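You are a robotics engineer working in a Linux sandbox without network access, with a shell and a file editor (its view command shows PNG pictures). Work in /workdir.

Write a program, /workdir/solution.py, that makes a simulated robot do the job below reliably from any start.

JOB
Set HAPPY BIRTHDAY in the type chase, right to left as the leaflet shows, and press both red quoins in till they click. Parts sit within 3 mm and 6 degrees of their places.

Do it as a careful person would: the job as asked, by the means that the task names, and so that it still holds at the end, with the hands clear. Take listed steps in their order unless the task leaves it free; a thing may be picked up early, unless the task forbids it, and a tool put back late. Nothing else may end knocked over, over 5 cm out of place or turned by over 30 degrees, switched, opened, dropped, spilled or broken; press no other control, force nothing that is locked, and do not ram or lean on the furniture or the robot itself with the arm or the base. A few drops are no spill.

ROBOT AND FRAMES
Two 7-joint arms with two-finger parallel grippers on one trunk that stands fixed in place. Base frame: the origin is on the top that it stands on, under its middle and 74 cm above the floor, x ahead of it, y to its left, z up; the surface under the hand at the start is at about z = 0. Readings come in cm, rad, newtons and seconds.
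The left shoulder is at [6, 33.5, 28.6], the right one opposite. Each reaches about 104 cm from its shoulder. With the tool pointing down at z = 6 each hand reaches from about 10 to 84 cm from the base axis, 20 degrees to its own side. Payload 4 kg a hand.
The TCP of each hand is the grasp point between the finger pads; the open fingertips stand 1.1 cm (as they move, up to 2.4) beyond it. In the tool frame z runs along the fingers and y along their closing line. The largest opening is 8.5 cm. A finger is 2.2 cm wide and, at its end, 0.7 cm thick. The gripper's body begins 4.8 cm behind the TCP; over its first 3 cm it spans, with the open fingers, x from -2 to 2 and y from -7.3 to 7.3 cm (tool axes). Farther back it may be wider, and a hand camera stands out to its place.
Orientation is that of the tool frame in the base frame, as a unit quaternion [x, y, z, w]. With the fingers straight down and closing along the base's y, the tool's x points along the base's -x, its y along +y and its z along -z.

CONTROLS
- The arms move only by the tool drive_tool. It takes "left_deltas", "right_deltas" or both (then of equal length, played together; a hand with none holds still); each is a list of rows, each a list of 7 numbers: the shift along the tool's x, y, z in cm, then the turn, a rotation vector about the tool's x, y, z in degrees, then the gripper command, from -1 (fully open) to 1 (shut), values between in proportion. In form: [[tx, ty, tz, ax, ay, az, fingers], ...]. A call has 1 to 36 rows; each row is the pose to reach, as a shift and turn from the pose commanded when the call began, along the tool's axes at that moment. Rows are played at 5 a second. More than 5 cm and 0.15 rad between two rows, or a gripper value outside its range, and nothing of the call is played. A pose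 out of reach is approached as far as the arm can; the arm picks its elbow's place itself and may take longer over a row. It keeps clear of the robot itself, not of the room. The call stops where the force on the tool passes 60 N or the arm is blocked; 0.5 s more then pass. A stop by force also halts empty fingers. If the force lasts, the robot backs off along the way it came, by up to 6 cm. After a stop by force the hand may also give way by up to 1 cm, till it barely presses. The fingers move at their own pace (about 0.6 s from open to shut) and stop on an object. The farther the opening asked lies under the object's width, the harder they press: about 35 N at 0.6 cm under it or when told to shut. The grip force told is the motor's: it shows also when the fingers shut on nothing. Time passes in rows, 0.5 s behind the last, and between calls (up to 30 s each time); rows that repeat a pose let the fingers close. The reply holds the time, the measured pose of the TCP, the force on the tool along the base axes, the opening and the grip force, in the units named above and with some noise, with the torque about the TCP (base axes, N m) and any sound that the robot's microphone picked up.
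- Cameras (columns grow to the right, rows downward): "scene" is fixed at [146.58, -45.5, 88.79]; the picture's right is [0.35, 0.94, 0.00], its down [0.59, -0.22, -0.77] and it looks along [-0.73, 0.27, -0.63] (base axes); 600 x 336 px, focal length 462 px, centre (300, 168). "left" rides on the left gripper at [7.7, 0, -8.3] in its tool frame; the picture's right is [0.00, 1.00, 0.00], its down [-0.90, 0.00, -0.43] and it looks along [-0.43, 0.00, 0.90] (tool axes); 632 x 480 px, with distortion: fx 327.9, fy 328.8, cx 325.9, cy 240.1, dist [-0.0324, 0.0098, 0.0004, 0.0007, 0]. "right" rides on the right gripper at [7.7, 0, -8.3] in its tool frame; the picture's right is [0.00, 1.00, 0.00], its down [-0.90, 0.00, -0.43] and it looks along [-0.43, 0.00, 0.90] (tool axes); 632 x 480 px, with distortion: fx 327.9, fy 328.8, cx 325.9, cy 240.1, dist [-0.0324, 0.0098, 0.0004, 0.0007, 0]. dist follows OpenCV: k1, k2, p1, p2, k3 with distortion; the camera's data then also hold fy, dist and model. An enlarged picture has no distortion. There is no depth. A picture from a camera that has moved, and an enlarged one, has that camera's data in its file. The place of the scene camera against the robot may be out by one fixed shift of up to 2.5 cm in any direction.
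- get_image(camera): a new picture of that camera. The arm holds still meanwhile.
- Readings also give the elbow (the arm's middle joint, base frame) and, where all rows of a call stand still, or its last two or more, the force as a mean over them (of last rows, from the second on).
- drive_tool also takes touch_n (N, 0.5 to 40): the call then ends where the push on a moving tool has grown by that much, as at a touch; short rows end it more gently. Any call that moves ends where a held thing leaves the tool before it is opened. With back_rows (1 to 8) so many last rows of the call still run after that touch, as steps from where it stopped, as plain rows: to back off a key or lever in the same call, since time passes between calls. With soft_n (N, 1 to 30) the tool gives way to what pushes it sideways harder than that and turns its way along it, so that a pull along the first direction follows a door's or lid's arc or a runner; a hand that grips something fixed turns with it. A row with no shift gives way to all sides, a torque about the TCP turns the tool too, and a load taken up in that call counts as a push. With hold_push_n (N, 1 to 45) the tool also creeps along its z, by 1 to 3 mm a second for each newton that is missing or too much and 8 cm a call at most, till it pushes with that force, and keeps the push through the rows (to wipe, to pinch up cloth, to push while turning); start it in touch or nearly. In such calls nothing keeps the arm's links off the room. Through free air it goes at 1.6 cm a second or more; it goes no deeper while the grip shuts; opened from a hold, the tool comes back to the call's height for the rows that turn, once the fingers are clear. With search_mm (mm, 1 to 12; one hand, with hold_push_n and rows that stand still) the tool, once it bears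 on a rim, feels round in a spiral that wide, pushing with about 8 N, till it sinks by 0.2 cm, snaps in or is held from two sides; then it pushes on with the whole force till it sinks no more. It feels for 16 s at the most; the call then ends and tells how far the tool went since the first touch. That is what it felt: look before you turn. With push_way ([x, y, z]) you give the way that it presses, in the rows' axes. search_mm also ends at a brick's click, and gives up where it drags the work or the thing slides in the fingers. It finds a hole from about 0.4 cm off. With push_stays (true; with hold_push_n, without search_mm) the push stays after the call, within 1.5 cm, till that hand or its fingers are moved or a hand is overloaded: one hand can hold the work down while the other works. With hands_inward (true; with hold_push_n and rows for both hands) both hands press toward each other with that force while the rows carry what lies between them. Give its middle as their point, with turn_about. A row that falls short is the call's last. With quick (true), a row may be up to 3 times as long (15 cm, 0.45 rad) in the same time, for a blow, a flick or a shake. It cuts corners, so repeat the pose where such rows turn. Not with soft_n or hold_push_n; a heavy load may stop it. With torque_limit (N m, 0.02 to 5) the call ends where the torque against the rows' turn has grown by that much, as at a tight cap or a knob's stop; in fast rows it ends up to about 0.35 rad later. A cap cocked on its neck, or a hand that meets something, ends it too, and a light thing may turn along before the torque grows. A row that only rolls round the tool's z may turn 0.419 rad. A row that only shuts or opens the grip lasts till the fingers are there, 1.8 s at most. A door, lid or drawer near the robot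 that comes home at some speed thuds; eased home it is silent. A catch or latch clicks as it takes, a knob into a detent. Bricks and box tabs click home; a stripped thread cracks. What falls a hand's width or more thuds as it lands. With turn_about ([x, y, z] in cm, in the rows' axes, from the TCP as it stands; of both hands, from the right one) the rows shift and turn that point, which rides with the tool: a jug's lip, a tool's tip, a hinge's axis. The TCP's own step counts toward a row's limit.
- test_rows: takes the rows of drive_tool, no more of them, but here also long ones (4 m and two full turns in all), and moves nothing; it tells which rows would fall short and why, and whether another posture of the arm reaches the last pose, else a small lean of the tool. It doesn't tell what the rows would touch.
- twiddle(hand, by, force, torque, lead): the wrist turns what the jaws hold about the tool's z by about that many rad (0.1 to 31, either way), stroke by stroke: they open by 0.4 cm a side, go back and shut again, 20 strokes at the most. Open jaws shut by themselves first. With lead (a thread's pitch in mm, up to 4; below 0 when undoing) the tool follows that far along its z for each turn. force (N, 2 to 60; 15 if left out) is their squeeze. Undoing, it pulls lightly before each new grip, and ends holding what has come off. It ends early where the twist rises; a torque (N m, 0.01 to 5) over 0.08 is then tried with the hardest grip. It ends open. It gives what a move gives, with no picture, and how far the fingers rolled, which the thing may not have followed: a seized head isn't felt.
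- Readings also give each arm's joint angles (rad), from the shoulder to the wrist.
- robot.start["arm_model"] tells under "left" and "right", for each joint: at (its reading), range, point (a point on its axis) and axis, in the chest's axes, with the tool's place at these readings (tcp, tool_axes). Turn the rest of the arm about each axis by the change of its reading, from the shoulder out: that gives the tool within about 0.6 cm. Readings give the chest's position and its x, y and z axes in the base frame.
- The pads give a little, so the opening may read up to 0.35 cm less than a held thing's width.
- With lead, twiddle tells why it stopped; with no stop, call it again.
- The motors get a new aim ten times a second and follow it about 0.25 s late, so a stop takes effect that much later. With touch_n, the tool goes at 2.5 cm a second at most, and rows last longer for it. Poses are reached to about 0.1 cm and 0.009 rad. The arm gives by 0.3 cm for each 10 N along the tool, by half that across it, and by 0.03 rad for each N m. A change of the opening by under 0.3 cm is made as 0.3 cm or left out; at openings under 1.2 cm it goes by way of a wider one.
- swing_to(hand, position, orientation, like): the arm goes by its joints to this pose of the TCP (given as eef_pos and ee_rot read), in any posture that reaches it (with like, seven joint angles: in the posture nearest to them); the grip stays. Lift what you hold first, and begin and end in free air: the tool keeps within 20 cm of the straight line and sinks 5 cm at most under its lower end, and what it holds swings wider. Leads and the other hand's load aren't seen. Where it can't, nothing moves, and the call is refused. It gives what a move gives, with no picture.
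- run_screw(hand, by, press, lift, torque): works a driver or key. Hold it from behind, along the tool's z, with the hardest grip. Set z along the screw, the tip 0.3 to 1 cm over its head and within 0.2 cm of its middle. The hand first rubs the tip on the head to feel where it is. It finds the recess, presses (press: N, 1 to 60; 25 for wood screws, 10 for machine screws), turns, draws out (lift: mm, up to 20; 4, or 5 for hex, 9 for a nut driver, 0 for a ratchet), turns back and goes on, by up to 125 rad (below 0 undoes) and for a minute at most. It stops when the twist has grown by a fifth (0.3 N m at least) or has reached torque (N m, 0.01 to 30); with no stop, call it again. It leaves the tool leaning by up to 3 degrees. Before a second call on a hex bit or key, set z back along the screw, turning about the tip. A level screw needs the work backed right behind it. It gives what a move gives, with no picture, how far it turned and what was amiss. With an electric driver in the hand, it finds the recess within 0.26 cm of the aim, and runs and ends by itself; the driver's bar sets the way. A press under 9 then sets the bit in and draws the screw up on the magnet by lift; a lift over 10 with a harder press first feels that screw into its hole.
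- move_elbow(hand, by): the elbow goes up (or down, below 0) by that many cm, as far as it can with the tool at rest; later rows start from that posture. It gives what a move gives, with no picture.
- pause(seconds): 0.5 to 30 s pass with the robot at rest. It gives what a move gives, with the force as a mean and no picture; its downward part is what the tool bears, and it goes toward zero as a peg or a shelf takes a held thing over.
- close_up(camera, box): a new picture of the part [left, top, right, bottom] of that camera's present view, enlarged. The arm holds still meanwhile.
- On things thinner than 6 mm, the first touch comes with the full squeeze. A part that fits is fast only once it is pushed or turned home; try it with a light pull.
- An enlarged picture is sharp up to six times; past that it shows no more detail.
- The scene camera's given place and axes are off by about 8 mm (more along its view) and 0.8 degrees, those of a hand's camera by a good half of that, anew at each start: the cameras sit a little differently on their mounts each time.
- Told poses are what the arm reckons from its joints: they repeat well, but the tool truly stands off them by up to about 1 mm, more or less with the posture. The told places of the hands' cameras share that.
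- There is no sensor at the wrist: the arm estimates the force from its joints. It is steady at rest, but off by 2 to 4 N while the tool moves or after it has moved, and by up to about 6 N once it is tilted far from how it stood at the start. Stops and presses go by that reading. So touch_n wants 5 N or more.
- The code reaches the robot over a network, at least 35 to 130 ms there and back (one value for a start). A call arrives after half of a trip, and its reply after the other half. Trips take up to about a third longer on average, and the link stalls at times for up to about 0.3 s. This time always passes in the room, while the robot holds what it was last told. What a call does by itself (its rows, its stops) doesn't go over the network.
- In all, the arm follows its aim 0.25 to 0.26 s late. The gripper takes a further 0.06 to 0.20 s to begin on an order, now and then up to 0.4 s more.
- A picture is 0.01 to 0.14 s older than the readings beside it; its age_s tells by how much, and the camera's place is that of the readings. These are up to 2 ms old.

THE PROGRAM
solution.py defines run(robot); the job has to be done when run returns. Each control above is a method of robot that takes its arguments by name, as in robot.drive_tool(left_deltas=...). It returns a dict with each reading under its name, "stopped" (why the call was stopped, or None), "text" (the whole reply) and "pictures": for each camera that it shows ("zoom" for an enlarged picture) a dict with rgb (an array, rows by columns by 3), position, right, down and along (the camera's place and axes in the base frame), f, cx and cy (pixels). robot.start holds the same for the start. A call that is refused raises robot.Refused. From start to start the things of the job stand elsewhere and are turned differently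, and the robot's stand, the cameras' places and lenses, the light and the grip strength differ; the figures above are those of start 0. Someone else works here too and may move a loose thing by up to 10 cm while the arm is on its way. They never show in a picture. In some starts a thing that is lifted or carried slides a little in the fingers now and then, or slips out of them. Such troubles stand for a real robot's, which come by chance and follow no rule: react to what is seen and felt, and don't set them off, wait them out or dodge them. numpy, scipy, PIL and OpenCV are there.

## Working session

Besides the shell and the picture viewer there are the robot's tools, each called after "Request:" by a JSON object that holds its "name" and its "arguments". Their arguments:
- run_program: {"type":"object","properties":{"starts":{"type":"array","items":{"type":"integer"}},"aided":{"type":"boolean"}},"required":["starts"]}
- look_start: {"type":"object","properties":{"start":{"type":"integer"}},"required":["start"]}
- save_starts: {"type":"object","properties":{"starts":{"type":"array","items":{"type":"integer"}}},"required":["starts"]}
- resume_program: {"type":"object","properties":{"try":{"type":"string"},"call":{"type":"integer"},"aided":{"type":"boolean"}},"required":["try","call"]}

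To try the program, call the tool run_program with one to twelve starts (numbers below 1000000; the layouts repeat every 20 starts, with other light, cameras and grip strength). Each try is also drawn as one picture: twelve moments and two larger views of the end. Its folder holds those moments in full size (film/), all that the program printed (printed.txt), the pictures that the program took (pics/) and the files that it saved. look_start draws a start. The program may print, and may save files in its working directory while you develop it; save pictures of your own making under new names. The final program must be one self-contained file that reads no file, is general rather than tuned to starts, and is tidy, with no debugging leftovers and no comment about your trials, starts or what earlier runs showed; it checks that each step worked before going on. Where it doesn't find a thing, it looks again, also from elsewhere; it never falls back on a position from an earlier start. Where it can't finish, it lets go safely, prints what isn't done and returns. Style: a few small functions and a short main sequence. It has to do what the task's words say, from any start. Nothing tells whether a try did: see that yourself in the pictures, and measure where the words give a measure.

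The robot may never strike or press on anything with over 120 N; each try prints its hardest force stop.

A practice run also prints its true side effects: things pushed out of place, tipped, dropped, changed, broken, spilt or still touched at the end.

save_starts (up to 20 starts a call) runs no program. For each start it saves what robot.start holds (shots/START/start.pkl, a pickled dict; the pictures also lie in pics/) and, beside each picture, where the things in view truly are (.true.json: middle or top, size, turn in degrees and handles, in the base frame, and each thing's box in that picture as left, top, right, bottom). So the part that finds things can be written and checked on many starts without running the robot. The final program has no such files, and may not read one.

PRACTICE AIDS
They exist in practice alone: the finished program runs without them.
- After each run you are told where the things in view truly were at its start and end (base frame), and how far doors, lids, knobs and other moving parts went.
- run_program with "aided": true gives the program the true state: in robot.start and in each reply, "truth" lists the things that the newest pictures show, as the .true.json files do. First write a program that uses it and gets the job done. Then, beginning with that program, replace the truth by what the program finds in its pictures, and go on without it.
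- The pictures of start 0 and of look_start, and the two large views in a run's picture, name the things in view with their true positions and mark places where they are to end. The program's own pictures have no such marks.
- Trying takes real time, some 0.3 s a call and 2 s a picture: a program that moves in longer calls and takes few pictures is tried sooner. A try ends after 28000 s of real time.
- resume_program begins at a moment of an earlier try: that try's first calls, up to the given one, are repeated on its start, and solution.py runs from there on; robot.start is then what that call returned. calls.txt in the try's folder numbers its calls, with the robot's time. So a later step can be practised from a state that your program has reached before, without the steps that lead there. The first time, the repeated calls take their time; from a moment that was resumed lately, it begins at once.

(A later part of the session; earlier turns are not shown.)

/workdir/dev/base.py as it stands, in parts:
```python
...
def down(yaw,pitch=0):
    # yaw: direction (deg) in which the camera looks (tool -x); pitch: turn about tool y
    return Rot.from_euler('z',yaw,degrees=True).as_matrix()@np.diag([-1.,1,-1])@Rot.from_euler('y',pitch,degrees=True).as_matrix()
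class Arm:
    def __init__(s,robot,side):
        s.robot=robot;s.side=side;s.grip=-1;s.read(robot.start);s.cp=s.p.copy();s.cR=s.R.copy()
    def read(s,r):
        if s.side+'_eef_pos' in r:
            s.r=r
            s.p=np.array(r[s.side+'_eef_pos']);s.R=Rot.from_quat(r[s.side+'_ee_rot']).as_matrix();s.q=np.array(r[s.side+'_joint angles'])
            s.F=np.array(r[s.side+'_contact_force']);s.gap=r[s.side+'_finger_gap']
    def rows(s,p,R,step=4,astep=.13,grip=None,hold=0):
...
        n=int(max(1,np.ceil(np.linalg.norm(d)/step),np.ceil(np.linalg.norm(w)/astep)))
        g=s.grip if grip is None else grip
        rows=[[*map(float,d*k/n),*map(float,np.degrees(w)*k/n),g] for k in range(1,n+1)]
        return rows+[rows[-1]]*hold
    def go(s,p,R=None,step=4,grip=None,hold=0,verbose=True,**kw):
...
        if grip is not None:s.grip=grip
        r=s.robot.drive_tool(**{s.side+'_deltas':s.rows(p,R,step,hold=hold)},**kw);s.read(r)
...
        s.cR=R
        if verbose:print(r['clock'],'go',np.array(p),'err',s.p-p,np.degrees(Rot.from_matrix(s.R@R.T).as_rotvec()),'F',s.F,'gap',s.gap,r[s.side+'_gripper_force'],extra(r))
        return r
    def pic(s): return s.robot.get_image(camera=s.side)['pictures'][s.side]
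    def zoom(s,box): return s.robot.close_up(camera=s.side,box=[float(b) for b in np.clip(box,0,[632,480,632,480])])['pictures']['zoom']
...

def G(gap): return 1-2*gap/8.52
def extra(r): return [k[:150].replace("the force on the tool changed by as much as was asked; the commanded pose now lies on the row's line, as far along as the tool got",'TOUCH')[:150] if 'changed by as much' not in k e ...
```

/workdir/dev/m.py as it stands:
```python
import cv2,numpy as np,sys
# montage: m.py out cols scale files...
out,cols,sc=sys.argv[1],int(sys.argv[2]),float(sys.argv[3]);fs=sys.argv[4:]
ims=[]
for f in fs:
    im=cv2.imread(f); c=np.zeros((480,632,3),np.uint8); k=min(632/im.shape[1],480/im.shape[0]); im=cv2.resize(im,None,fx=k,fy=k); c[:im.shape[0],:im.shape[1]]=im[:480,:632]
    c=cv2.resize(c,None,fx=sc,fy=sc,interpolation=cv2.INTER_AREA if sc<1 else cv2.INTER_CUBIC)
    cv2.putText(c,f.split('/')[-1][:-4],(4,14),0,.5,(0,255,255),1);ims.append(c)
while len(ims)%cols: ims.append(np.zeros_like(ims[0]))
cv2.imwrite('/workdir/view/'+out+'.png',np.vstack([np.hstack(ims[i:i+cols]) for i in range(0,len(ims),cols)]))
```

```bash
cd /workdir && d=$(ls -d runs/* | tail -1); cut -c1-260 $d/printed.txt
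```

```text
[54.94 -3.1   6.18] [ 0.5 -0.1 -1.1] 0.0
57.9 go [54.94 -3.1   4.6 ] err [0.11 0.03 0.89] [-0.    -0.115  0.114] F [-3.2 -2.5 13.3] gap 0.0 25.2 None
[]
58.6 go [55.05 -3.07  4.8 ] err [0.02 0.01 0.67] [-0.    -0.115 -0.   ] F [-5.4 -4.4 24. ] gap 0.0 24.9 None
[]
59.4 go [55.07 -3.06  5.1 ] err [0.03 0.01 0.36] [0. 0. 0.] F [-7.6 -6.3 30.9] gap 0.0 24.7 None
[]
60.1 go [55.1  -3.05  5.5 ] err [ 0.05  0.   -0.05] [-0.    -0.115 -0.   ] F [-7.3 -6.2 31. ] gap 0.0 24.6 None
[]
60.9 go [55.15 -3.05  6.2 ] err [ 0.01 -0.01 -0.73] [0. 0. 0.] F [-2.5 -3.5 17.8] gap 0.0 24.3 None
[]
62.6 go [55.   -3.09  5.6 ] err [ 0.06  0.   -0.11] [ 0.    -0.229  0.229] F [ 3.3 -0.5  9.3] gap 0.0 25.0 None
63.8 go [55.   -3.09  4.  ] err [0.05 0.01 1.52] [ 0.    -0.344  0.229] F [-0.3 -0.6  0.6] gap 0.0 25.1 stopped in row 3 (right hand): the force on the tool changed by as muc
   dy 0.08 ["stopped in row 3 (right hand): the force on the tool changed by as much as was asked; the commanded pose now lies on the row's line, as far along as the tool got"]
64.7 go [55.   -3.09  6.2 ] err [-0.03  0.06 -0.03] [0.115 0.    0.344] F [ 0.  -1.3 -1.8] gap 0.0 26.8 None
[]
66.4 go [55.   -3.05  5.6 ] err [-0.06  0.01 -0.05] [-0.458 -0.115 -0.344] F [ 0.5 -1.  -0.7] gap 0.0 26.5 None
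67.7 go [55.   -3.05  4.  ] err [-0.01  0.02  1.51] [-0.344 -0.115  0.229] F [-0.3 -1.5 -0.1] gap 0.0 24.9 stopped in row 4 (right hand): the force on the tool changed by as muc
   dy 0.12 ["stopped in row 4 (right hand): the force on the tool changed by as much as was asked; the commanded pose now lies on the row's line, as far along as the tool got"]
68.4 go [55.   -3.05  6.2 ] err [0.   0.01 0.01] [0.229 0.    0.229] F [-0.9 -1.5 -1.6] gap 0.0 26.9 None
[]
70.1 go [55.   -3.01  5.6 ] err [ 0.02  0.07 -0.02] [-0.344 -0.229  0.115] F [-0.7 -0.8 -0.9] gap 0.0 26.2 None
71.5 go [55.   -3.01  4.  ] err [0.04 0.07 1.55] [-0.344 -0.115  0.115] F [-0.9 -1.1 -0.3] gap 0.0 26.8 stopped in row 4 (right hand): the force on the tool changed by as muc
   dy 0.16 ["stopped in row 4 (right hand): the force on the tool changed by as much as was asked; the commanded pose now lies on the row's line, as far along as the tool got"]
72.2 go [55.   -3.01  6.2 ] err [-0.09 -0.01 -0.01] [0.229 0.229 0.115] F [-0.6  0.6 -1.1] gap 0.0 27.5 None
[]
73.9 go [55.   -3.21  5.6 ] err [0.07 0.05 0.02] [-0.115  0.115  0.344] F [-0.1 -0.8 -0.3] gap 0.0 26.7 None
75.3 go [55.   -3.21  4.  ] err [0.1  0.04 1.53] [-0.115  0.115  0.344] F [ 0.2 -1.1 -0.1] gap 0.0 27.0 stopped in row 4 (right hand): the force on the tool changed by as muc
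   dy -0.04 ["stopped in row 4 (right hand): the force on the tool changed by as much as was asked; the commanded pose now lies on the row's line, as far along as the tool got"]
76.1 go [55.   -3.21  6.2 ] err [-0.04 -0.04  0.  ] [-0.115  0.    -0.115] F [ 1.4 -0.9 -1.2] gap 0.0 26.8 None
[]
77.8 go [55.   -3.25  5.6 ] err [ 0.05 -0.08  0.  ] [ 0.344 -0.115 -0.115] F [ 0.6  0.4 -0.9] gap 0.0 26.9 None
79.1 go [55.   -3.25  4.  ] err [ 0.07 -0.08  1.51] [ 0.344 -0.115 -0.115] F [ 0.2  0.  -0.2] gap 0.0 24.9 stopped in row 4 (right hand): the force on the tool changed by as muc
   dy -0.08 ["stopped in row 4 (right hand): the force on the tool changed by as much as was asked; the commanded pose now lies on the row's line, as far along as the tool got"]
79.8 go [55.   -3.25  6.2 ] err [-0.08  0.   -0.02] [-0.115  0.115  0.344] F [ 0.8  0.1 -1.1] gap 0.0 26.7 None
[]
81.5 go [55.   -3.29  5.6 ] err [-0.03 -0.08  0.03] [-0.229  0.115 -0.115] F [ 1.4  0.3 -0.7] gap 0.0 26.8 None
82.9 go [55.   -3.29  4.  ] err [0.03 0.05 1.53] [-0.229  0.115 -0.115] F [ 0.8 -0.8  0.2] gap 0.0 24.2 stopped in row 4 (right hand): the force on the tool changed by as muc
   dy -0.12 ["stopped in row 4 (right hand): the force on the tool changed by as much as was asked; the commanded pose now lies on the row's line, as far along as the tool got"]
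83.6 go [55.   -3.29  6.2 ] err [-0.06 -0.12 -0.02] [ 0.229 -0.573 -0.115] F [ 1.2 -0.6 -2.6] gap 0.0 27.6 None
[]
85.3 go [55.   -3.33  5.6 ] err [-0.05 -0.05  0.03] [-0.115 -0.229 -0.229] F [ 1.7 -0.8 -2.9] gap 0.0 26.8 None
86.7 go [55.   -3.33  4.  ] err [0.04 0.01 1.53] [-0.115 -0.229 -0.229] F [ 1.1 -0.7 -2.1] gap 0.0 24.9 stopped in row 4 (right hand): the force on the tool changed by as muc
   dy -0.16 ["stopped in row 4 (right hand): the force on the tool changed by as much as was asked; the commanded pose now lies on the row's line, as far along as the tool got"]
87.5 go [55.   -3.33  6.2 ] err [-0.05 -0.03  0.02] [0.115 0.229 0.344] F [ 0.9 -0.4 -2.6] gap 0.0 27.2 None
[]
```

```bash
cd /workdir
python3 - <<'E'
s=open('dev/base.py').read()
s=s.replace("s.read(robot.start)\n","s.read(robot.start);s.cp=s.p.copy();s.cR=s.R.copy()\n")
s=s.replace("d=s.R.T@(np.array(p)-s.p);w=Rot.from_matrix(s.R.T@R).as_rotvec()","d=s.cR.T@(np.array(p)-s.cp);w=Rot.from_matrix(s.cR.T@R).as_rotvec()")
s=s.replace("if R is None:R=s.R","if R is None:R=s.cR")
s=s.replace("        if verbose:","""        p=np.array(p,float);d=p-s.cp
        if r['stopped'] and d@d>0: s.cp=s.cp+d*((s.p-s.cp)@d)/(d@d)
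        else: s.cp=p
        s.cR=R
        if verbose:""")
s=s.replace("str(r['stopped'])[:70])","extra(r))")
s+='''
def G(gap): return 1-2*gap/8.52
def extra(r): return [k[:150].replace("the force on the tool changed by as much as was asked; the commanded pose now lies on the row's line, as far along as the tool got",'TOUCH')[:150] if 'changed by as much' not in k else 'TOUCH' for k in r['text'].split('\\n') if not k.startswith(('left','right_','chest','clock','right joints'))]
'''
open('dev/base.py','w').write(s)
E
cat > dev/e5.py <<'E'
def run(robot):
    a=Arm(robot,'right') if 'right_eef_pos' in robot.start else None
    if a is None:
        robot.start=robot.pause(seconds=.5);a=Arm(robot,'right')
    a.grip=1
    a.go([55,-3.17,6.2],down(0))
    for dy in (.08,.12,.16,.2,-.04,-.08,-.12,-.16):
        y=-3.17+dy
        a.go([55,y,5.6],down(0),hold=1,verbose=False);e=a.p[1]+3.17
        r=a.go([55,y,4],down(0),step=.2,touch_n=6,verbose=False);print('dy',dy,'was',round(e,2),'z',a.p[2],round(a.p[1]+3.17,2),a.F,extra(r))
        r=a.go([55,y,6.2],down(0),verbose=False);print('   ',a.gap,extra(r))
E
cat dev/base.py dev/e5.py > solution.py
```

```text
(no output)
```

Request:
{"name": "resume_program", "arguments": {"try": "008_start0", "call": 45}}

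```text
start 0: the program ran to its end; ended at 76 s after 25 calls; force stops 0; side effects: none; picture: runs/010_start0/film.png
truly, at the start (base frame, cm): wooden letter h block middle [53.6, -17.4, 1.2], turned 104.0 degrees; wooden letter a block middle [60.6, -16.0, 1.2], turned 124.0 degrees; wooden letter p block middle [64.0, 5.0, 1.2], turned 53.0 degrees; wooden letter p block middle [50.2, 5.9, 1.2], turned -25.0 degrees; wooden letter y block middle [77.7, 8.6, 1.2], turned 82.0 degrees; wooden letter b block middle [79.6, -13.1, 1.2], turned -168.0 degrees; wooden letter i block middle [35.6, -16.1, 1.2], turned 114.0 degrees; wooden letter r block middle [92.4, -6.4, 1.2], turned -128.0 degrees; wooden letter t block middle [41.2, -23.3, 1.2], turned -17.0 degrees; wooden letter h block middle [57.0, 10.3, 1.2], turned -163.0 degrees; wooden letter d block middle [17.3, -1.0, 1.2], turned -176.0 degrees; wooden letter a block middle [41.9, -3.1, 1.2], turned -6.0 degrees; wooden letter y block middle [29.2, 8.4, 1.2], turned 34.0 degrees; red quoin middle [71.9, 1.3, 1.0], turned -169.0 degrees; red quoin middle [77.8, -30.4, 1.0], turned -63.0 degrees; type leaflet middle [55.7, 25.5, 13.3], turned 4.0 degrees
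truly, at the end (base frame, cm): wooden letter h block middle [55.2, -3.2, 2.0], turned -180.0 degrees; wooden letter a block middle [60.6, -16.0, 1.2], turned 124.0 degrees; wooden letter p block middle [64.0, 5.0, 1.2], turned 53.0 degrees; wooden letter p block middle [50.2, 5.9, 1.2], turned -25.0 degrees; wooden letter y block middle [77.7, 8.6, 1.2], turned 82.0 degrees; wooden letter b block middle [79.6, -13.1, 1.2], turned -168.0 degrees; wooden letter i block middle [35.6, -16.1, 1.2], turned 114.0 degrees; wooden letter r block middle [92.4, -6.4, 1.2], turned -128.0 degrees; wooden letter t block middle [41.2, -23.3, 1.2], turned -17.0 degrees; wooden letter h block middle [57.0, 10.3, 1.2], turned -163.0 degrees; wooden letter d block middle [17.3, -1.0, 1.2], turned -176.0 degrees; wooden letter a block middle [41.9, -3.1, 1.2], turned -6.0 degrees; wooden letter y block middle [29.2, 8.4, 1.2], turned 34.0 degrees; red quoin middle [71.9, 1.3, 1.0], turned -169.0 degrees; red quoin middle [77.8, -30.4, 1.0], turned -63.0 degrees; wooden letter e block middle [72.3, -11.9, 1.2], turned 2.0 degrees
51.5 go [55.   -3.17  6.2 ] err [-0.08 -0.03  0.01] [ 0.115 -0.115 -0.115] F [ 0.4 -0.9 -2.1] gap 2.31 0.1 []
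dy 0.08 was -0.03 z 5.53 -0.02 [-0.3 -0.6 -0.9] ['TOUCH']
    0.0 []
dy 0.12 was 0.01 z 5.52 0.02 [ 0.2 -0.1 -0.5] ['TOUCH']
    0.0 []
dy 0.16 was 0.02 z 5.53 0.04 [0.5 0.5 0.1] ['TOUCH']
    0.0 []
dy 0.2 was 0.08 z 5.51 0.11 [ 0.6 -0.4 -0.1] ['TOUCH']
    0.0 []
dy -0.04 was -0.15 z 5.53 -0.09 [ 0.2  0.5 -0.5] ['TOUCH']
    0.0 []
dy -0.08 was -0.18 z 5.52 -0.13 [0.7 1.  0.8] ['TOUCH']
    0.0 []
dy -0.12 was -0.21 z 5.53 -0.19 [-0.4  0.   1.1] ['TOUCH']
    0.0 []
dy -0.16 was -0.2 z 5.53 -0.22 [-0.4 -0.7  0.3] ['TOUCH']
    0.0 []
```

```bash
cd /workdir && cat > dev/e5.py <<'E'
def run(robot):
    a=Arm(robot,'right')
    a.go([53.6,-17.4,9],down(-76),grip=G(4.5),hold=2,verbose=False)
    a.go([53.6,-17.4,3.55],down(-76),verbose=False)
    a.go([53.6,-17.4,3.55],down(-76),grip=1,hold=4)
    a.go([53.6,-17.4,9],down(-76),verbose=False)
    a.go([55,-3.17,6.2],down(0),verbose=False)
    for dy in (0,.04,.08,.12,.16,.2,-.04,-.08,-.12,-.16,-.2):
        y=-3.17+dy
        a.go([55,y,5.6],down(0),hold=1,verbose=False);e=a.p[1]+3.17
        r=a.go([55,y,4],down(0),step=.2,touch_n=6,verbose=False);print('dy',dy,'was',round(e,2),'z',a.p[2],round(a.p[1]+3.17,2),a.F,extra(r),end=' ')
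        r=a.go([55,y,6.2],down(0),step=.5,verbose=False);print('   ',a.gap,extra(r))
        if a.gap<2.35:break
E
cat dev/base.py dev/e5.py > solution.py
```

```text
(no output)
```

Request:
{"name": "run_program", "arguments": {"starts": [20]}}

```text
start 20: the program ran to its end; ended at 55 s after 38 calls; force stops 0; side effects: typeh is still touched; picture: runs/011_start20/film.png
truly, at the start (base frame, cm): wooden letter h block middle [53.6, -17.4, 1.2], turned 104.0 degrees; wooden letter a block middle [60.6, -16.0, 1.2], turned 124.0 degrees; wooden letter p block middle [64.0, 5.0, 1.2], turned 53.0 degrees; wooden letter p block middle [50.2, 5.9, 1.2], turned -25.0 degrees; wooden letter y block middle [77.7, 8.6, 1.2], turned 82.0 degrees; wooden letter b block middle [79.6, -13.1, 1.2], turned -168.0 degrees; wooden letter i block middle [35.6, -16.1, 1.2], turned 114.0 degrees; wooden letter r block middle [92.4, -6.4, 1.2], turned -128.0 degrees; wooden letter t block middle [41.2, -23.3, 1.2], turned -17.0 degrees; wooden letter h block middle [57.0, 10.3, 1.2], turned -163.0 degrees; wooden letter d block middle [17.3, -1.0, 1.2], turned -176.0 degrees; wooden letter a block middle [41.9, -3.1, 1.2], turned -6.0 degrees; wooden letter y block middle [29.2, 8.4, 1.2], turned 34.0 degrees; red quoin middle [71.9, 1.3, 1.0], turned -169.0 degrees; red quoin middle [77.8, -30.4, 1.0], turned -63.0 degrees; type leaflet middle [55.7, 25.5, 13.3], turned 4.0 degrees
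truly, at the end (base frame, cm): wooden letter h block middle [55.0, -3.3, 3.8], turned -180.0 degrees; wooden letter a block middle [60.6, -16.0, 1.2], turned 124.0 degrees; wooden letter p block middle [64.0, 5.0, 1.2], turned 53.0 degrees; wooden letter p block middle [50.2, 5.9, 1.2], turned -25.0 degrees; wooden letter y block middle [77.7, 8.6, 1.2], turned 82.0 degrees; wooden letter b block middle [79.6, -13.1, 1.2], turned -168.0 degrees; wooden letter i block middle [35.6, -16.1, 1.2], turned 114.0 degrees; wooden letter r block middle [92.4, -6.4, 1.2], turned -128.0 degrees; wooden letter t block middle [41.2, -23.3, 1.2], turned -17.0 degrees; wooden letter h block middle [57.0, 10.3, 1.2], turned -163.0 degrees; wooden letter d block middle [17.3, -1.0, 1.2], turned -176.0 degrees; wooden letter a block middle [41.9, -3.1, 1.2], turned -6.0 degrees; wooden letter y block middle [29.2, 8.4, 1.2], turned 34.0 degrees; red quoin middle [71.9, 1.3, 1.0], turned -169.0 degrees; red quoin middle [77.8, -30.4, 1.0], turned -63.0 degrees; wooden letter e block middle [72.3, -11.9, 1.2], turned 2.0 degrees
6.1 go [ 53.6  -17.4    3.55] err [0.06 0.   0.05] [0.071 0.09  0.29 ] F [-0.4 -0.4 -0.1] gap 2.39 37.8 []
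dy 0 was 0.05 z 5.3 0.0 [-0.4 -1.  -1.3] ['TOUCH']     2.39 []
dy 0.04 was 0.07 z 5.27 -0.02 [-1.1 -0.5  0.6] ['TOUCH']     2.39 []
dy 0.08 was 0.13 z 5.38 0.12 [ 0.4 -0.7 -0.7] ['TOUCH']     2.39 []
dy 0.12 was 0.18 z 5.36 0.14 [ 0.1 -0.5  0.3] ['TOUCH']     2.39 []
dy 0.16 was 0.19 z 5.37 0.19 [-0.7 -0.6 -1.1] ['TOUCH']     2.39 []
dy 0.2 was 0.22 z 5.37 0.22 [ 0.2 -0.7 -1.3] ['TOUCH']     2.39 []
dy -0.04 was -0.03 z 4.39 -0.01 [-0.1 -0.4  0.2] ['TOUCH']     2.39 []
dy -0.08 was -0.07 z 4.38 -0.04 [ 0.4 -1.2 -0.4] ['TOUCH']     2.39 []
dy -0.12 was -0.13 z 4.37 -0.08 [-0.4 -0.4 -0.5] ['TOUCH']     2.39 []
dy -0.16 was -0.15 z 4.37 -0.12 [ 0.2 -1.4  0.7] ['TOUCH']     2.39 []
dy -0.2 was -0.21 z 4.37 -0.1 [0.2 1.3 0.5] ['TOUCH']     2.39 []
```

```bash
cd /workdir && cat > dev/e6.py <<'E'
def run(robot):
    a=Arm(robot,'right');Y=-3.28;end=55.09+5.625
    def u(t):return np.array([np.cos(np.radians(t)),np.sin(np.radians(t)),0])
    # name,x,y,yaw,w, tool yaw at pick, tool yaw at place
    for n,x,y,t,w,pk,pl in [('H',53.6,-17.4,104,1.8,-76,-180),('A',41.9,-3.1,-6,2.,-6,0),('P',64,5,53,1.6,-127,-180),('P',50.2,5.9,-25,1.6,-25,0),('Y',29.2,8.4,34,2,-146,-180),('Q',77.8,-30.4,-63,2,-63,0)]:
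        off=1.1-w/2+.15;P=np.array([x,y,3.55])-u(t)*off
        def turn(t1,p):
            t0=a.yaw;k=int(abs(t1-t0)//100)+1
            for i in range(1,k+1):a.go(a.cp+(np.array(p)-a.cp)/(k+1-i),down(t0+(t1-t0)*i/k),verbose=False)
            a.yaw=t1
        if n=='H':a.yaw=0
        a.grip=G(4);turn(pk,P+[0,0,5]);a.go(P,verbose=False);a.go(P,grip=1,hold=4,verbose=False);a.go(P+[0,0,5],verbose=False)
        X=end-w/2-off;back=.5 if n!='Q' else .1
        turn(pl,[X-back,Y,8]);a.go([X-back,Y,5.7],hold=1,verbose=False)
        for dy in(0,.1,-.1,.2,-.2):
            a.go([X-back,Y+dy,5.7],verbose=False)
            r=a.go([X-back,Y+dy,4.],step=.25,touch_n=6,verbose=False);print(n,dy,a.p,a.gap,extra(r))
            if a.p[2]<4.7 or n=='Q' and a.p[2]<5.2:break
            a.go([X-back,Y+dy,5.7],verbose=False)
        if n!='Q':
            z=a.p[2]+.1
            r=a.go([X-back,a.cp[1],z],verbose=False)
            r=a.go([X+.5,a.cp[1],z],step=.1,touch_n=6,verbose=False);print('  slid',a.p,'expected',X,a.F,extra(r))
        else: a.zoom([200,200,450,390])
        a.go(a.cp,grip=G(3.4),hold=2,verbose=False);a.go(a.cp+[0,0,4],verbose=False);end-=w
        a.zoom([200,130,450,320])
    P=np.array([end+1-.3,Y,8.]);a.go(P,grip=1,hold=3)
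    r=a.go(P-[0,0,3],step=.25,touch_n=6)
    for k in range(12):
        r=a.go(a.cp-[0,0,.12],hold=1)
        if a.F[2]>48 or 'click' in r['text']:break
    print(r['text'][-400:],r.keys())
    a.go(P);a.go([56,-3,14],grip=-1);a.pic();a.zoom([200,130,450,320])
E
cat dev/base.py dev/e6.py > solution.py
```

```text
(no output)
```

Request:
{"name": "run_program", "arguments": {"starts": [20]}}

```text
start 20: the program ran to its end; ended at 146 s after 110 calls; force stops 0; side effects: none; picture: runs/012_start20/film.png
truly, at the start (base frame, cm): wooden letter h block middle [53.6, -17.4, 1.2], turned 104.0 degrees; wooden letter a block middle [60.6, -16.0, 1.2], turned 124.0 degrees; wooden letter p block middle [64.0, 5.0, 1.2], turned 53.0 degrees; wooden letter p block middle [50.2, 5.9, 1.2], turned -25.0 degrees; wooden letter y block middle [77.7, 8.6, 1.2], turned 82.0 degrees; wooden letter b block middle [79.6, -13.1, 1.2], turned -168.0 degrees; wooden letter i block middle [35.6, -16.1, 1.2], turned 114.0 degrees; wooden letter r block middle [92.4, -6.4, 1.2], turned -128.0 degrees; wooden letter t block middle [41.2, -23.3, 1.2], turned -17.0 degrees; wooden letter h block middle [57.0, 10.3, 1.2], turned -163.0 degrees; wooden letter d block middle [17.3, -1.0, 1.2], turned -176.0 degrees; wooden letter a block middle [41.9, -3.1, 1.2], turned -6.0 degrees; wooden letter y block middle [29.2, 8.4, 1.2], turned 34.0 degrees; red quoin middle [71.9, 1.3, 1.0], turned -169.0 degrees; red quoin middle [77.8, -30.4, 1.0], turned -63.0 degrees; type leaflet middle [55.7, 25.5, 13.3], turned 4.0 degrees
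truly, at the end (base frame, cm): wooden letter h block middle [59.7, -3.2, 2.0], turned 0.0 degrees; wooden letter a block middle [60.6, -16.0, 1.2], turned 124.0 degrees; wooden letter p block middle [55.9, -3.2, 2.0], turned 0.0 degrees; wooden letter p block middle [54.3, -3.2, 2.0], turned 0.0 degrees; wooden letter y block middle [77.7, 8.6, 1.2], turned 82.0 degrees; wooden letter b block middle [79.6, -13.1, 1.2], turned -168.0 degrees; wooden letter i block middle [35.6, -16.1, 1.2], turned 114.0 degrees; wooden letter r block middle [92.4, -6.4, 1.2], turned -128.0 degrees; wooden letter t block middle [41.2, -23.3, 1.2], turned -17.0 degrees; wooden letter h block middle [57.0, 10.3, 1.2], turned -163.0 degrees; wooden letter d block middle [17.3, -1.0, 1.2], turned -176.0 degrees; wooden letter a block middle [57.8, -3.2, 2.0], turned 0.0 degrees; wooden letter y block middle [52.4, -3.2, 2.0], turned 0.0 degrees; red quoin middle [71.9, 1.3, 1.0], turned -169.0 degrees; red quoin middle [50.4, -3.2, 1.8], turned 0.0 degrees; wooden letter e block middle [72.3, -11.9, 1.2], turned 2.0 degrees
29  0.229] F [-1.2 -0.3  0.8] gap 0.0 27.9 ['TOUCH']
132.2 go [50.415 -3.28   5.26 ] err [0.025 0.06  0.12 ] [ 0.    -0.229  0.229] F [-1.2 -0.3  2.6] gap 0.0 27.7 []
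133.2 go [50.415 -3.28   5.14 ] err [0.025 0.07  0.24 ] [ 0.    -0.229  0.229] F [-1.8 -0.8  4.5] gap 0.0 27.7 []
134.2 go [50.415 -3.28   5.02 ] err [0.035 0.08  0.35 ] [ 0.    -0.229  0.229] F [-2.8 -1.6  8.1] gap 0.0 28.1 []
135.2 go [50.415 -3.28   4.9  ] err [0.045 0.08  0.47 ] [ 0.    -0.229  0.229] F [-3.3 -2.1 10. ] gap 0.0 28.3 []
136.1 go [50.415 -3.28   4.78 ] err [0.045 0.08  0.58 ] [-0.115 -0.229  0.344] F [-3.7 -2.4 11.7] gap 0.0 27.9 []
137.1 go [50.415 -3.28   4.66 ] err [0.055 0.08  0.7  ] [-0.115 -0.229  0.344] F [-4.3 -2.9 13.5] gap 0.0 27.8 []
138.1 go [50.415 -3.28   4.54 ] err [0.045 0.07  0.82 ] [ 0.    -0.344  0.344] F [-4.4 -2.1 15. ] gap 0.0 28.0 []
139.1 go [50.415 -3.28   4.42 ] err [0.055 0.09  0.93 ] [-0.115 -0.229  0.344] F [-5.2 -3.6 17.2] gap 0.0 27.4 []
140.2 go [50.415 -3.28   4.3  ] err [0.055 0.08  1.05 ] [ 0.    -0.344  0.344] F [-5.2 -2.8 18.7] gap 0.0 27.8 []
141.2 go [50.415 -3.28   4.18 ] err [0.065 0.07  1.1  ] [ 0.    -0.802  0.229] F [-6.7 -3.6 21. ] gap 0.0 27.6 ['heard: snap']
142.2 go [50.415 -3.28   4.06 ] err [0.085 0.09  1.21 ] [-0.115 -0.802  0.229] F [-6.9 -5.2 22.4] gap 0.0 28.2 []
143.2 go [50.415 -3.28   3.94 ] err [0.085 0.09  1.33 ] [ 0.    -0.917  0.229] F [-8.1 -5.1 25.9] gap 0.0 28.0 []
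ntact_force: [-8.1, -5.1, 25.9]
right_wrist_torque: [-0.08, -0.09, 0.09]
right_finger_gap: 0.0
right_gripper_force: 28.0
right_joint angles: [0.164, 0.972, -0.799, 1.503, 0.794, 0.998, 1.962]
right_elbow: [40.11, -28.11, 52.71]
right joints allow a turn about the tool's z of: [6.283, -1.222]
chest position: [-0.03, 0.01, 28.58]
chest axes: [[1.0, 0.0, 0.0004], [0.0, 1.0, 0.0], [-0.0004, 0.0, 1.0]] dict_keys(['stopped', 'text', 'clock', 'left_eef_pos', 'left_ee_rot', 'left_contact_force', 'left_wrist_torque', 'left_finger_gap', 'left_gripper_force', 'left_joint angles', 'left_elbow', 'right_eef_pos', 'right_ee_rot', 'right_contact_force', 'right_wrist_torque', 'right_finger_gap', 'right_gripper_force', 'right_joint angles', 'right_elbow', "right joints allow a turn about the tool's z of", 'chest position', 'chest axes', 'pictures'])
144.2 go [50.415 -3.28   8.   ] err [ 0.075  0.03  -0.01 ] [ 0.115 -0.229  0.229] F [ 0.1 -0.6 -1.7] gap 0.0 30.4 []
145.5 go [56. -3. 14.] err [ 0.03  0.04 -0.02] [ 0.115 -0.229  0.344] F [ 0.3 -0.5 -0.2] gap 8.51 0.0 []
```

```bash
cd /workdir && d=$(ls -d runs/* | tail -1); cut -c1-200 $d/printed.txt | head -32; python3 dev/m.py b 3 0.7 $(ls $d/pics/*zoom.png | tail -6)
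```

```text
H 0 [58.98 -3.23  4.37] 2.39 ['TOUCH']
  slid [59.51 -3.26  4.44] expected 59.465 [ 0.3 -2.1 -0.4] ['TOUCH']
A 0 [57.21 -3.21  4.35] 2.39 []
  slid [57.44 -3.27  4.5 ] expected 57.665000000000006 [-0.9 -0.4 -1.3] ['TOUCH']
P 0 [55.19 -3.27  4.31] 2.39 ['TOUCH']
  slid [55.5  -3.26  4.41] expected 55.665000000000006 [-1.4 -1.5 -0.7] ['TOUCH']
P 0 [53.57 -3.19  4.32] 2.39 []
  slid [53.83 -3.18  4.35] expected 54.065000000000005 [-1.5 -0.8  0.3] ['TOUCH']
Y 0 [52.01 -3.22  4.32] 2.39 ['TOUCH']
  slid [52.23 -3.22  4.41] expected 52.465 [-2.  -0.7  0.4] ['TOUCH']
Q 0 [50.32 -3.12  6.26] 2.39 ['TOUCH']
Q 0.1 [50.3  -3.07  6.23] 2.39 ['TOUCH']
Q -0.1 [50.27 -3.19  6.09] 2.39 ['TOUCH']
Q 0.2 [50.28 -3.05  5.15] 2.39 ['TOUCH']
128.1 go [50.415 -3.28   8.   ] err [0.035 0.07  0.01 ] [ 0.    -0.229  0.229] F [-1.1  0.3 -0.1] gap 0.0 30.2 []
131.2 go [50.415 -3.28   5.   ] err [0.005 0.05  0.38 ] [ 0.    -0.229  0.229] F [-1.2 -0.3  0.8] gap 0.0 27.9 ['TOUCH']
132.2 go [50.415 -3.28   5.26 ] err [0.025 0.06  0.12 ] [ 0.    -0.229  0.229] F [-1.2 -0.3  2.6] gap 0.0 27.7 []
133.2 go [50.415 -3.28   5.14 ] err [0.025 0.07  0.24 ] [ 0.    -0.229  0.229] F [-1.8 -0.8  4.5] gap 0.0 27.7 []
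134.2 go [50.415 -3.28   5.02 ] err [0.035 0.08  0.35 ] [ 0.    -0.229  0.229] F [-2.8 -1.6  8.1] gap 0.0 28.1 []
135.2 go [50.415 -3.28   4.9  ] err [0.045 0.08  0.47 ] [ 0.    -0.229  0.229] F [-3.3 -2.1 10. ] gap 0.0 28.3 []
136.1 go [50.415 -3.28   4.78 ] err [0.045 0.08  0.58 ] [-0.115 -0.229  0.344] F [-3.7 -2.4 11.7] gap 0.0 27.9 []
137.1 go [50.415 -3.28   4.66 ] err [0.055 0.08  0.7  ] [-0.115 -0.229  0.344] F [-4.3 -2.9 13.5] gap 0.0 27.8 []
138.1 go [50.415 -3.28   4.54 ] err [0.045 0.07  0.82 ] [ 0.    -0.344  0.344] F [-4.4 -2.1 15. ] gap 0.0 28.0 []
139.1 go [50.415 -3.28   4.42 ] err [0.055 0.09  0.93 ] [-0.115 -0.229  0.344] F [-5.2 -3.6 17.2] gap 0.0 27.4 []
140.2 go [50.415 -3.28   4.3  ] err [0.055 0.08  1.05 ] [ 0.    -0.344  0.344] F [-5.2 -2.8 18.7] gap 0.0 27.8 []
141.2 go [50.415 -3.28   4.18 ] err [0.065 0.07  1.1  ] [ 0.    -0.802  0.229] F [-6.7 -3.6 21. ] gap 0.0 27.6 ['heard: snap']
142.2 go [50.415 -3.28   4.06 ] err [0.085 0.09  1.21 ] [-0.115 -0.802  0.229] F [-6.9 -5.2 22.4] gap 0.0 28.2 []
143.2 go [50.415 -3.28   3.94 ] err [0.085 0.09  1.33 ] [ 0.    -0.917  0.229] F [-8.1 -5.1 25.9] gap 0.0 28.0 []
ntact_force: [-8.1, -5.1, 25.9]
right_wrist_torque: [-0.08, -0.09, 0.09]
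right_finger_gap: 0.0
right_gripper_force: 28.0
```

View /workdir/view/b.png

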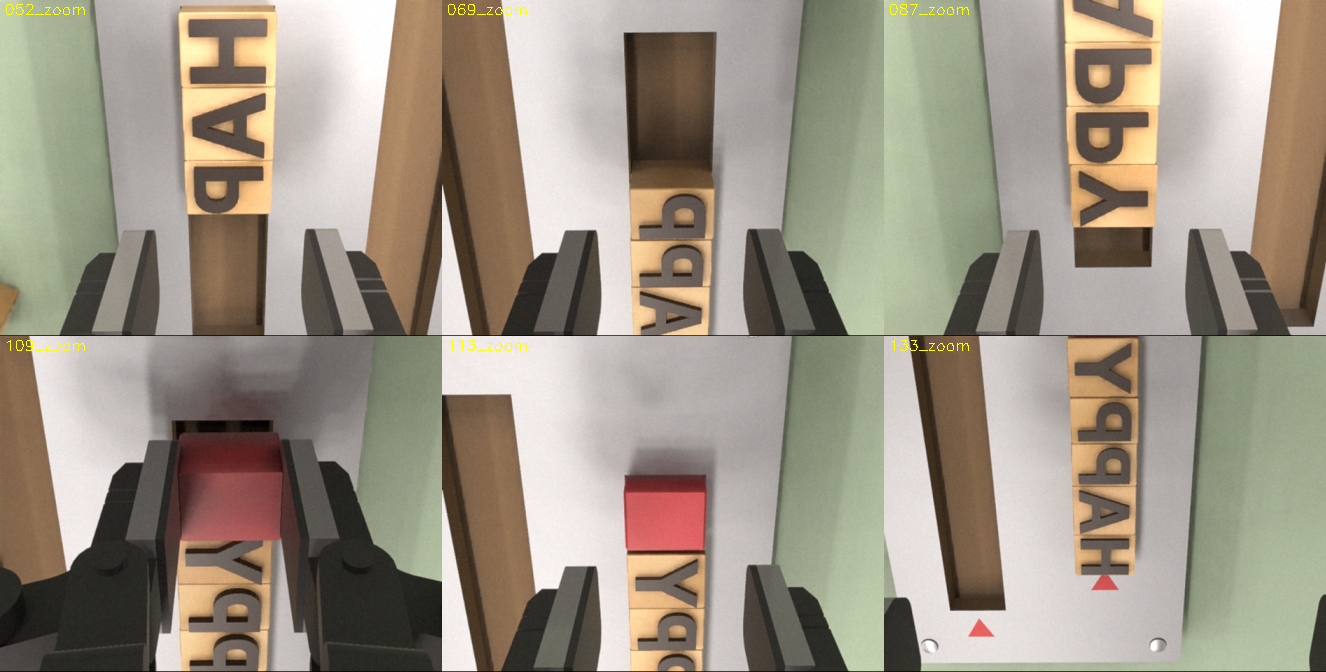

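```bash
cd /workdir
cat > dev/e7.py <<'E'
def run(robot):
    a=Arm(robot,'right');b=Arm(robot,'left')
    b.go([42,38,35],down(0));print(b.q,b.r['left_elbow'])
    a.go([57,-5,14],down(0))
    r=robot.close_up(camera='right',box=[280,100,400,200]);print([(t['name'],t['centre'],t['size'],t['yaw']) for t in r['truth']])
    # push test with shut fingers in the long slot
    a.go([55,-8.8,6],down(0),grip=1,hold=3,verbose=False);a.go([55,-8.8,3.5],verbose=False)
    for y in(-9.5,-9.8,-10.1,-10.4):a.go([55,y,3.5],step=.2)
    a.go([55,-8.8,3.5],verbose=False);a.go([55,-8.8,10],grip=G(4),verbose=False)
    a.go([30,-8,10],down(-20),verbose=False)
    def test(p,R):
        d=a.cR.T@(np.array(p)-a.cp);w=np.degrees(Rot.from_matrix(a.cR.T@R).as_rotvec())
        t=time.time();s=robot.test_rows(right_deltas=[[*map(float,d),*map(float,w),a.grip]])['text'];print(p,s[:230],round(time.time()-t,1))
    for x in(12,10,8,6,3):test([x,0,3.5],down(-170))
    for x in(18,16,14,12):test([x,0,3.5],down(-20))
    for y in(18,20,22,24,27):test([8,y,3.5],down(-100))
    for x in(20,17,14):test([x,31,3.5],down(-100))
    a.go([28,-3,22],down(-170,-25),verbose=False);a.pic()
    a.go([20,-15,12],down(-220,-40));a.pic()
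    print(a.q,a.r['right_elbow'])
    r=robot.move_elbow(hand='right',by=30);a.read(r);print(a.q,a.r['right_elbow'],a.p,extra(r))
E
cat dev/base.py dev/e7.py > solution.py
```

```text
(no output)
```

Request:
{"name": "run_program", "arguments": {"starts": [20], "aided": true}}

```text
start 20: the program ran to its end; ended at 26 s after 34 calls; force stops 0; side effects: none; picture: runs/013_start20/film.png
truly, at the start (base frame, cm): wooden letter h block middle [53.6, -17.4, 1.2], turned 104.0 degrees; wooden letter a block middle [60.6, -16.0, 1.2], turned 124.0 degrees; wooden letter p block middle [64.0, 5.0, 1.2], turned 53.0 degrees; wooden letter p block middle [50.2, 5.9, 1.2], turned -25.0 degrees; wooden letter y block middle [77.7, 8.6, 1.2], turned 82.0 degrees; wooden letter b block middle [79.6, -13.1, 1.2], turned -168.0 degrees; wooden letter i block middle [35.6, -16.1, 1.2], turned 114.0 degrees; wooden letter r block middle [92.4, -6.4, 1.2], turned -128.0 degrees; wooden letter t block middle [41.2, -23.3, 1.2], turned -17.0 degrees; wooden letter h block middle [57.0, 10.3, 1.2], turned -163.0 degrees; wooden letter d block middle [17.3, -1.0, 1.2], turned -176.0 degrees; wooden letter a block middle [41.9, -3.1, 1.2], turned -6.0 degrees; wooden letter y block middle [29.2, 8.4, 1.2], turned 34.0 degrees; red quoin middle [71.9, 1.3, 1.0], turned -169.0 degrees; red quoin middle [77.8, -30.4, 1.0], turned -63.0 degrees; type leaflet middle [55.7, 25.5, 13.3], turned 4.0 degrees
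truly, at the end (base frame, cm): wooden letter h block middle [53.6, -17.4, 1.2], turned 104.0 degrees; wooden letter a block middle [60.6, -16.0, 1.2], turned 124.0 degrees; wooden letter p block middle [64.0, 5.0, 1.2], turned 53.0 degrees; wooden letter p block middle [50.2, 5.9, 1.2], turned -25.0 degrees; wooden letter y block middle [77.7, 8.6, 1.2], turned 82.0 degrees; wooden letter b block middle [79.6, -13.1, 1.2], turned -168.0 degrees; wooden letter i block middle [35.6, -16.1, 1.2], turned 114.0 degrees; wooden letter r block middle [92.4, -6.4, 1.2], turned -128.0 degrees; wooden letter t block middle [41.2, -23.3, 1.2], turned -17.0 degrees; wooden letter h block middle [57.0, 10.3, 1.2], turned -163.0 degrees; wooden letter d block middle [17.3, -1.0, 1.2], turned -176.0 degrees; wooden letter a block middle [41.9, -3.1, 1.2], turned -6.0 degrees; wooden letter y block middle [29.2, 8.4, 1.2], turned 34.0 degrees; red quoin middle [71.9, 1.3, 1.0], turned -169.0 degrees; red quoin middle [77.8, -30.4, 1.0], turned -63.0 degrees; wooden letter n block middle [26.3, -12.2, 1.2], turned -1.0 degrees
1
[10, 0, 3.5] every row is in reach 0.1
[8, 0, 3.5] every row is in reach 0.1
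[6, 0, 3.5] right hand would fall short: row 1 (row 1: the arm would meet the robot's body; short by 1.1 cm and 0.105 rad; no clear posture reaches the last pose from here) 0.3
[3, 0, 3.5] right hand would fall short: row 1 (row 1: the arm would meet the robot's body; short by 5.4 cm and 0.489 rad; no clear posture reaches the last pose from here) 0.4
[18, 0, 3.5] every row is in reach 0.1
[16, 0, 3.5] every row is in reach 0.1
[14, 0, 3.5] every row is in reach 0.1
[12, 0, 3.5] every row is in reach 0.1
[8, 18, 3.5] every row is in reach 0.1
[8, 20, 3.5] right hand would fall short: row 1 (row 1: the arm would meet the robot's body; short by 1.8 cm and 0.07 rad; no clear posture reaches the last pose from here; it does with the tool turned by [0.052, 0.262, 0.0] rad about the base 0.2
[8, 22, 3.5] right hand would fall short: row 1 (row 1: the arm would meet the robot's body; short by 3.9 cm and 0.14 rad; no clear posture reaches the last pose from here; it does with the tool turned by [0.209, 0.157, 0.0] rad about the base 0.3
[8, 24, 3.5] right hand would fall short: row 1 (row 1: the arm would meet the robot's body; short by 5.9 cm and 0.209 rad; no clear posture reaches the last pose from here; it does with the tool turned by [0.087, 0.524, 0.0] rad about the bas 0.3
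[8, 27, 3.5] right hand would fall short: row 1 (row 1: the arm would meet the robot's body; short by 8.6 cm and 0.297 rad; no clear posture reaches the last pose from here) 0.3
[20, 31, 3.5] every row is in reach 0.2
[17, 31, 3.5] right hand would fall short: row 1 (row 1: the arm would meet the robot's body; short by 2.5 cm and 0.087 rad; no clear posture reaches the last pose from here; it does with the tool turned by [0.052, 0.262, 0.0] rad about the bas 0.3
[14, 31, 3.5] right hand would fall short: row 1 (row 1: the arm would meet the robot's body; short by 6.4 cm and 0.209 rad; no clear posture reaches the last pose from here) 0.3
24.7 go [ 20. -15.  12.] err [-0.01 -0.03  0.02] [ 0.168 -0.105 -0.142] F [ 1.8 -1.  -0.3] gap 4.0 0.1 ['hardest press of base, trunk or arm so far: 46 N', 'stops so far: 1']
[ 0.045  0.503 -0.159  2.334 -0.611  0.876 -0.37 ] [26.2, -32.6, 65.5]
[ 0.051  0.501 -0.159  2.332 -0.607  0.878 -0.375] [26.11, -32.49, 65.5] [ 20.   -15.    12.05] ['right hand out of reach, approached as far as the arm can: row 1', 'hardest press of base, trunk or arm so far: 46 N', 'stops so far: 1']
```

```bash
cd /workdir && d=$(ls -d runs/* | tail -1); cut -c1-260 $d/printed.txt | head -16; python3 dev/m.py b 2 1 $(ls $d/pics/*right.png | tail -2)
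```

```text
2.1 go [42. 38. 35.] err [-0.07 -3.39 -0.19] [ 0.115 -0.229 -0.344] F [ 1.6 -1.6 -0.8] gap 8.51 0.0 ['the left upper arm leant on something, up to 49 N', 'hardest press of base, trunk or arm so far: 46 N', 'stops so far: 1', 'stopped in row 6 (left hand): the 
[-0.656  0.169 -0.724  1.587  0.115  1.426  3.07 ] [10.81, 37.62, 70.09]
4.8 go [57. -5. 14.] err [-0.04  0.03  0.12] [ 0.    -0.115  0.   ] F [-0.8 -0.1 -0.8] gap 8.51 0.1 ['the left upper arm leant on something, up to 6 N', 'hardest press of base, trunk or arm so far: 46 N', 'stops so far: 1']
[('wooden letter h block', [53.6, -17.4, 1.2], [1.8, 2.4, 2.3], 104.0), ('wooden letter a block', [60.6, -16.0, 1.2], [2.0, 2.4, 2.3], 124.0), ('wooden letter p block', [64.0, 5.0, 1.2], [1.6, 2.4, 2.3], 53.0), ('wooden letter p block', [50.2, 5.9, 1.2], [1.6,
9.6 go [55.  -9.5  3.5] err [0.02 0.5  0.05] [ 0.229 -0.115  0.229] F [ 0.7  5.2 -1.1] gap 0.0 28.7 ['hardest press of base, trunk or arm so far: 46 N', 'stops so far: 1']
10.6 go [55.  -9.8  3.5] err [0.   0.33 0.14] [ 0.229 -0.115  0.115] F [0.5 3.3 0.6] gap 0.0 29.2 ['hardest press of base, trunk or arm so far: 46 N', 'stops so far: 1']
11.6 go [ 55.  -10.1   3.5] err [0.   0.62 0.14] [ 0.458 -0.115  0.115] F [0.8 6.5 0.6] gap 0.0 28.6 ['hardest press of base, trunk or arm so far: 46 N', 'stops so far: 1']
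12.5 go [ 55.  -10.4   3.5] err [0.   0.9  0.14] [ 0.917 -0.115  0.229] F [ 2.5 11.  -0.7] gap 0.0 28.8 ['hardest press of base, trunk or arm so far: 46 N', 'stops so far: 1']
[12, 0, 3.5] every row is in reach 0.1
[10, 0, 3.5] every row is in reach 0.1
[8, 0, 3.5] every row is in reach 0.1
[6, 0, 3.5] right hand would fall short: row 1 (row 1: the arm would meet the robot's body; short by 1.1 cm and 0.105 rad; no clear posture reaches the last pose from here) 0.3
[3, 0, 3.5] right hand would fall short: row 1 (row 1: the arm would meet the robot's body; short by 5.4 cm and 0.489 rad; no clear posture reaches the last pose from here) 0.4
[18, 0, 3.5] every row is in reach 0.1
[16, 0, 3.5] every row is in reach 0.1
[14, 0, 3.5] every row is in reach 0.1
```

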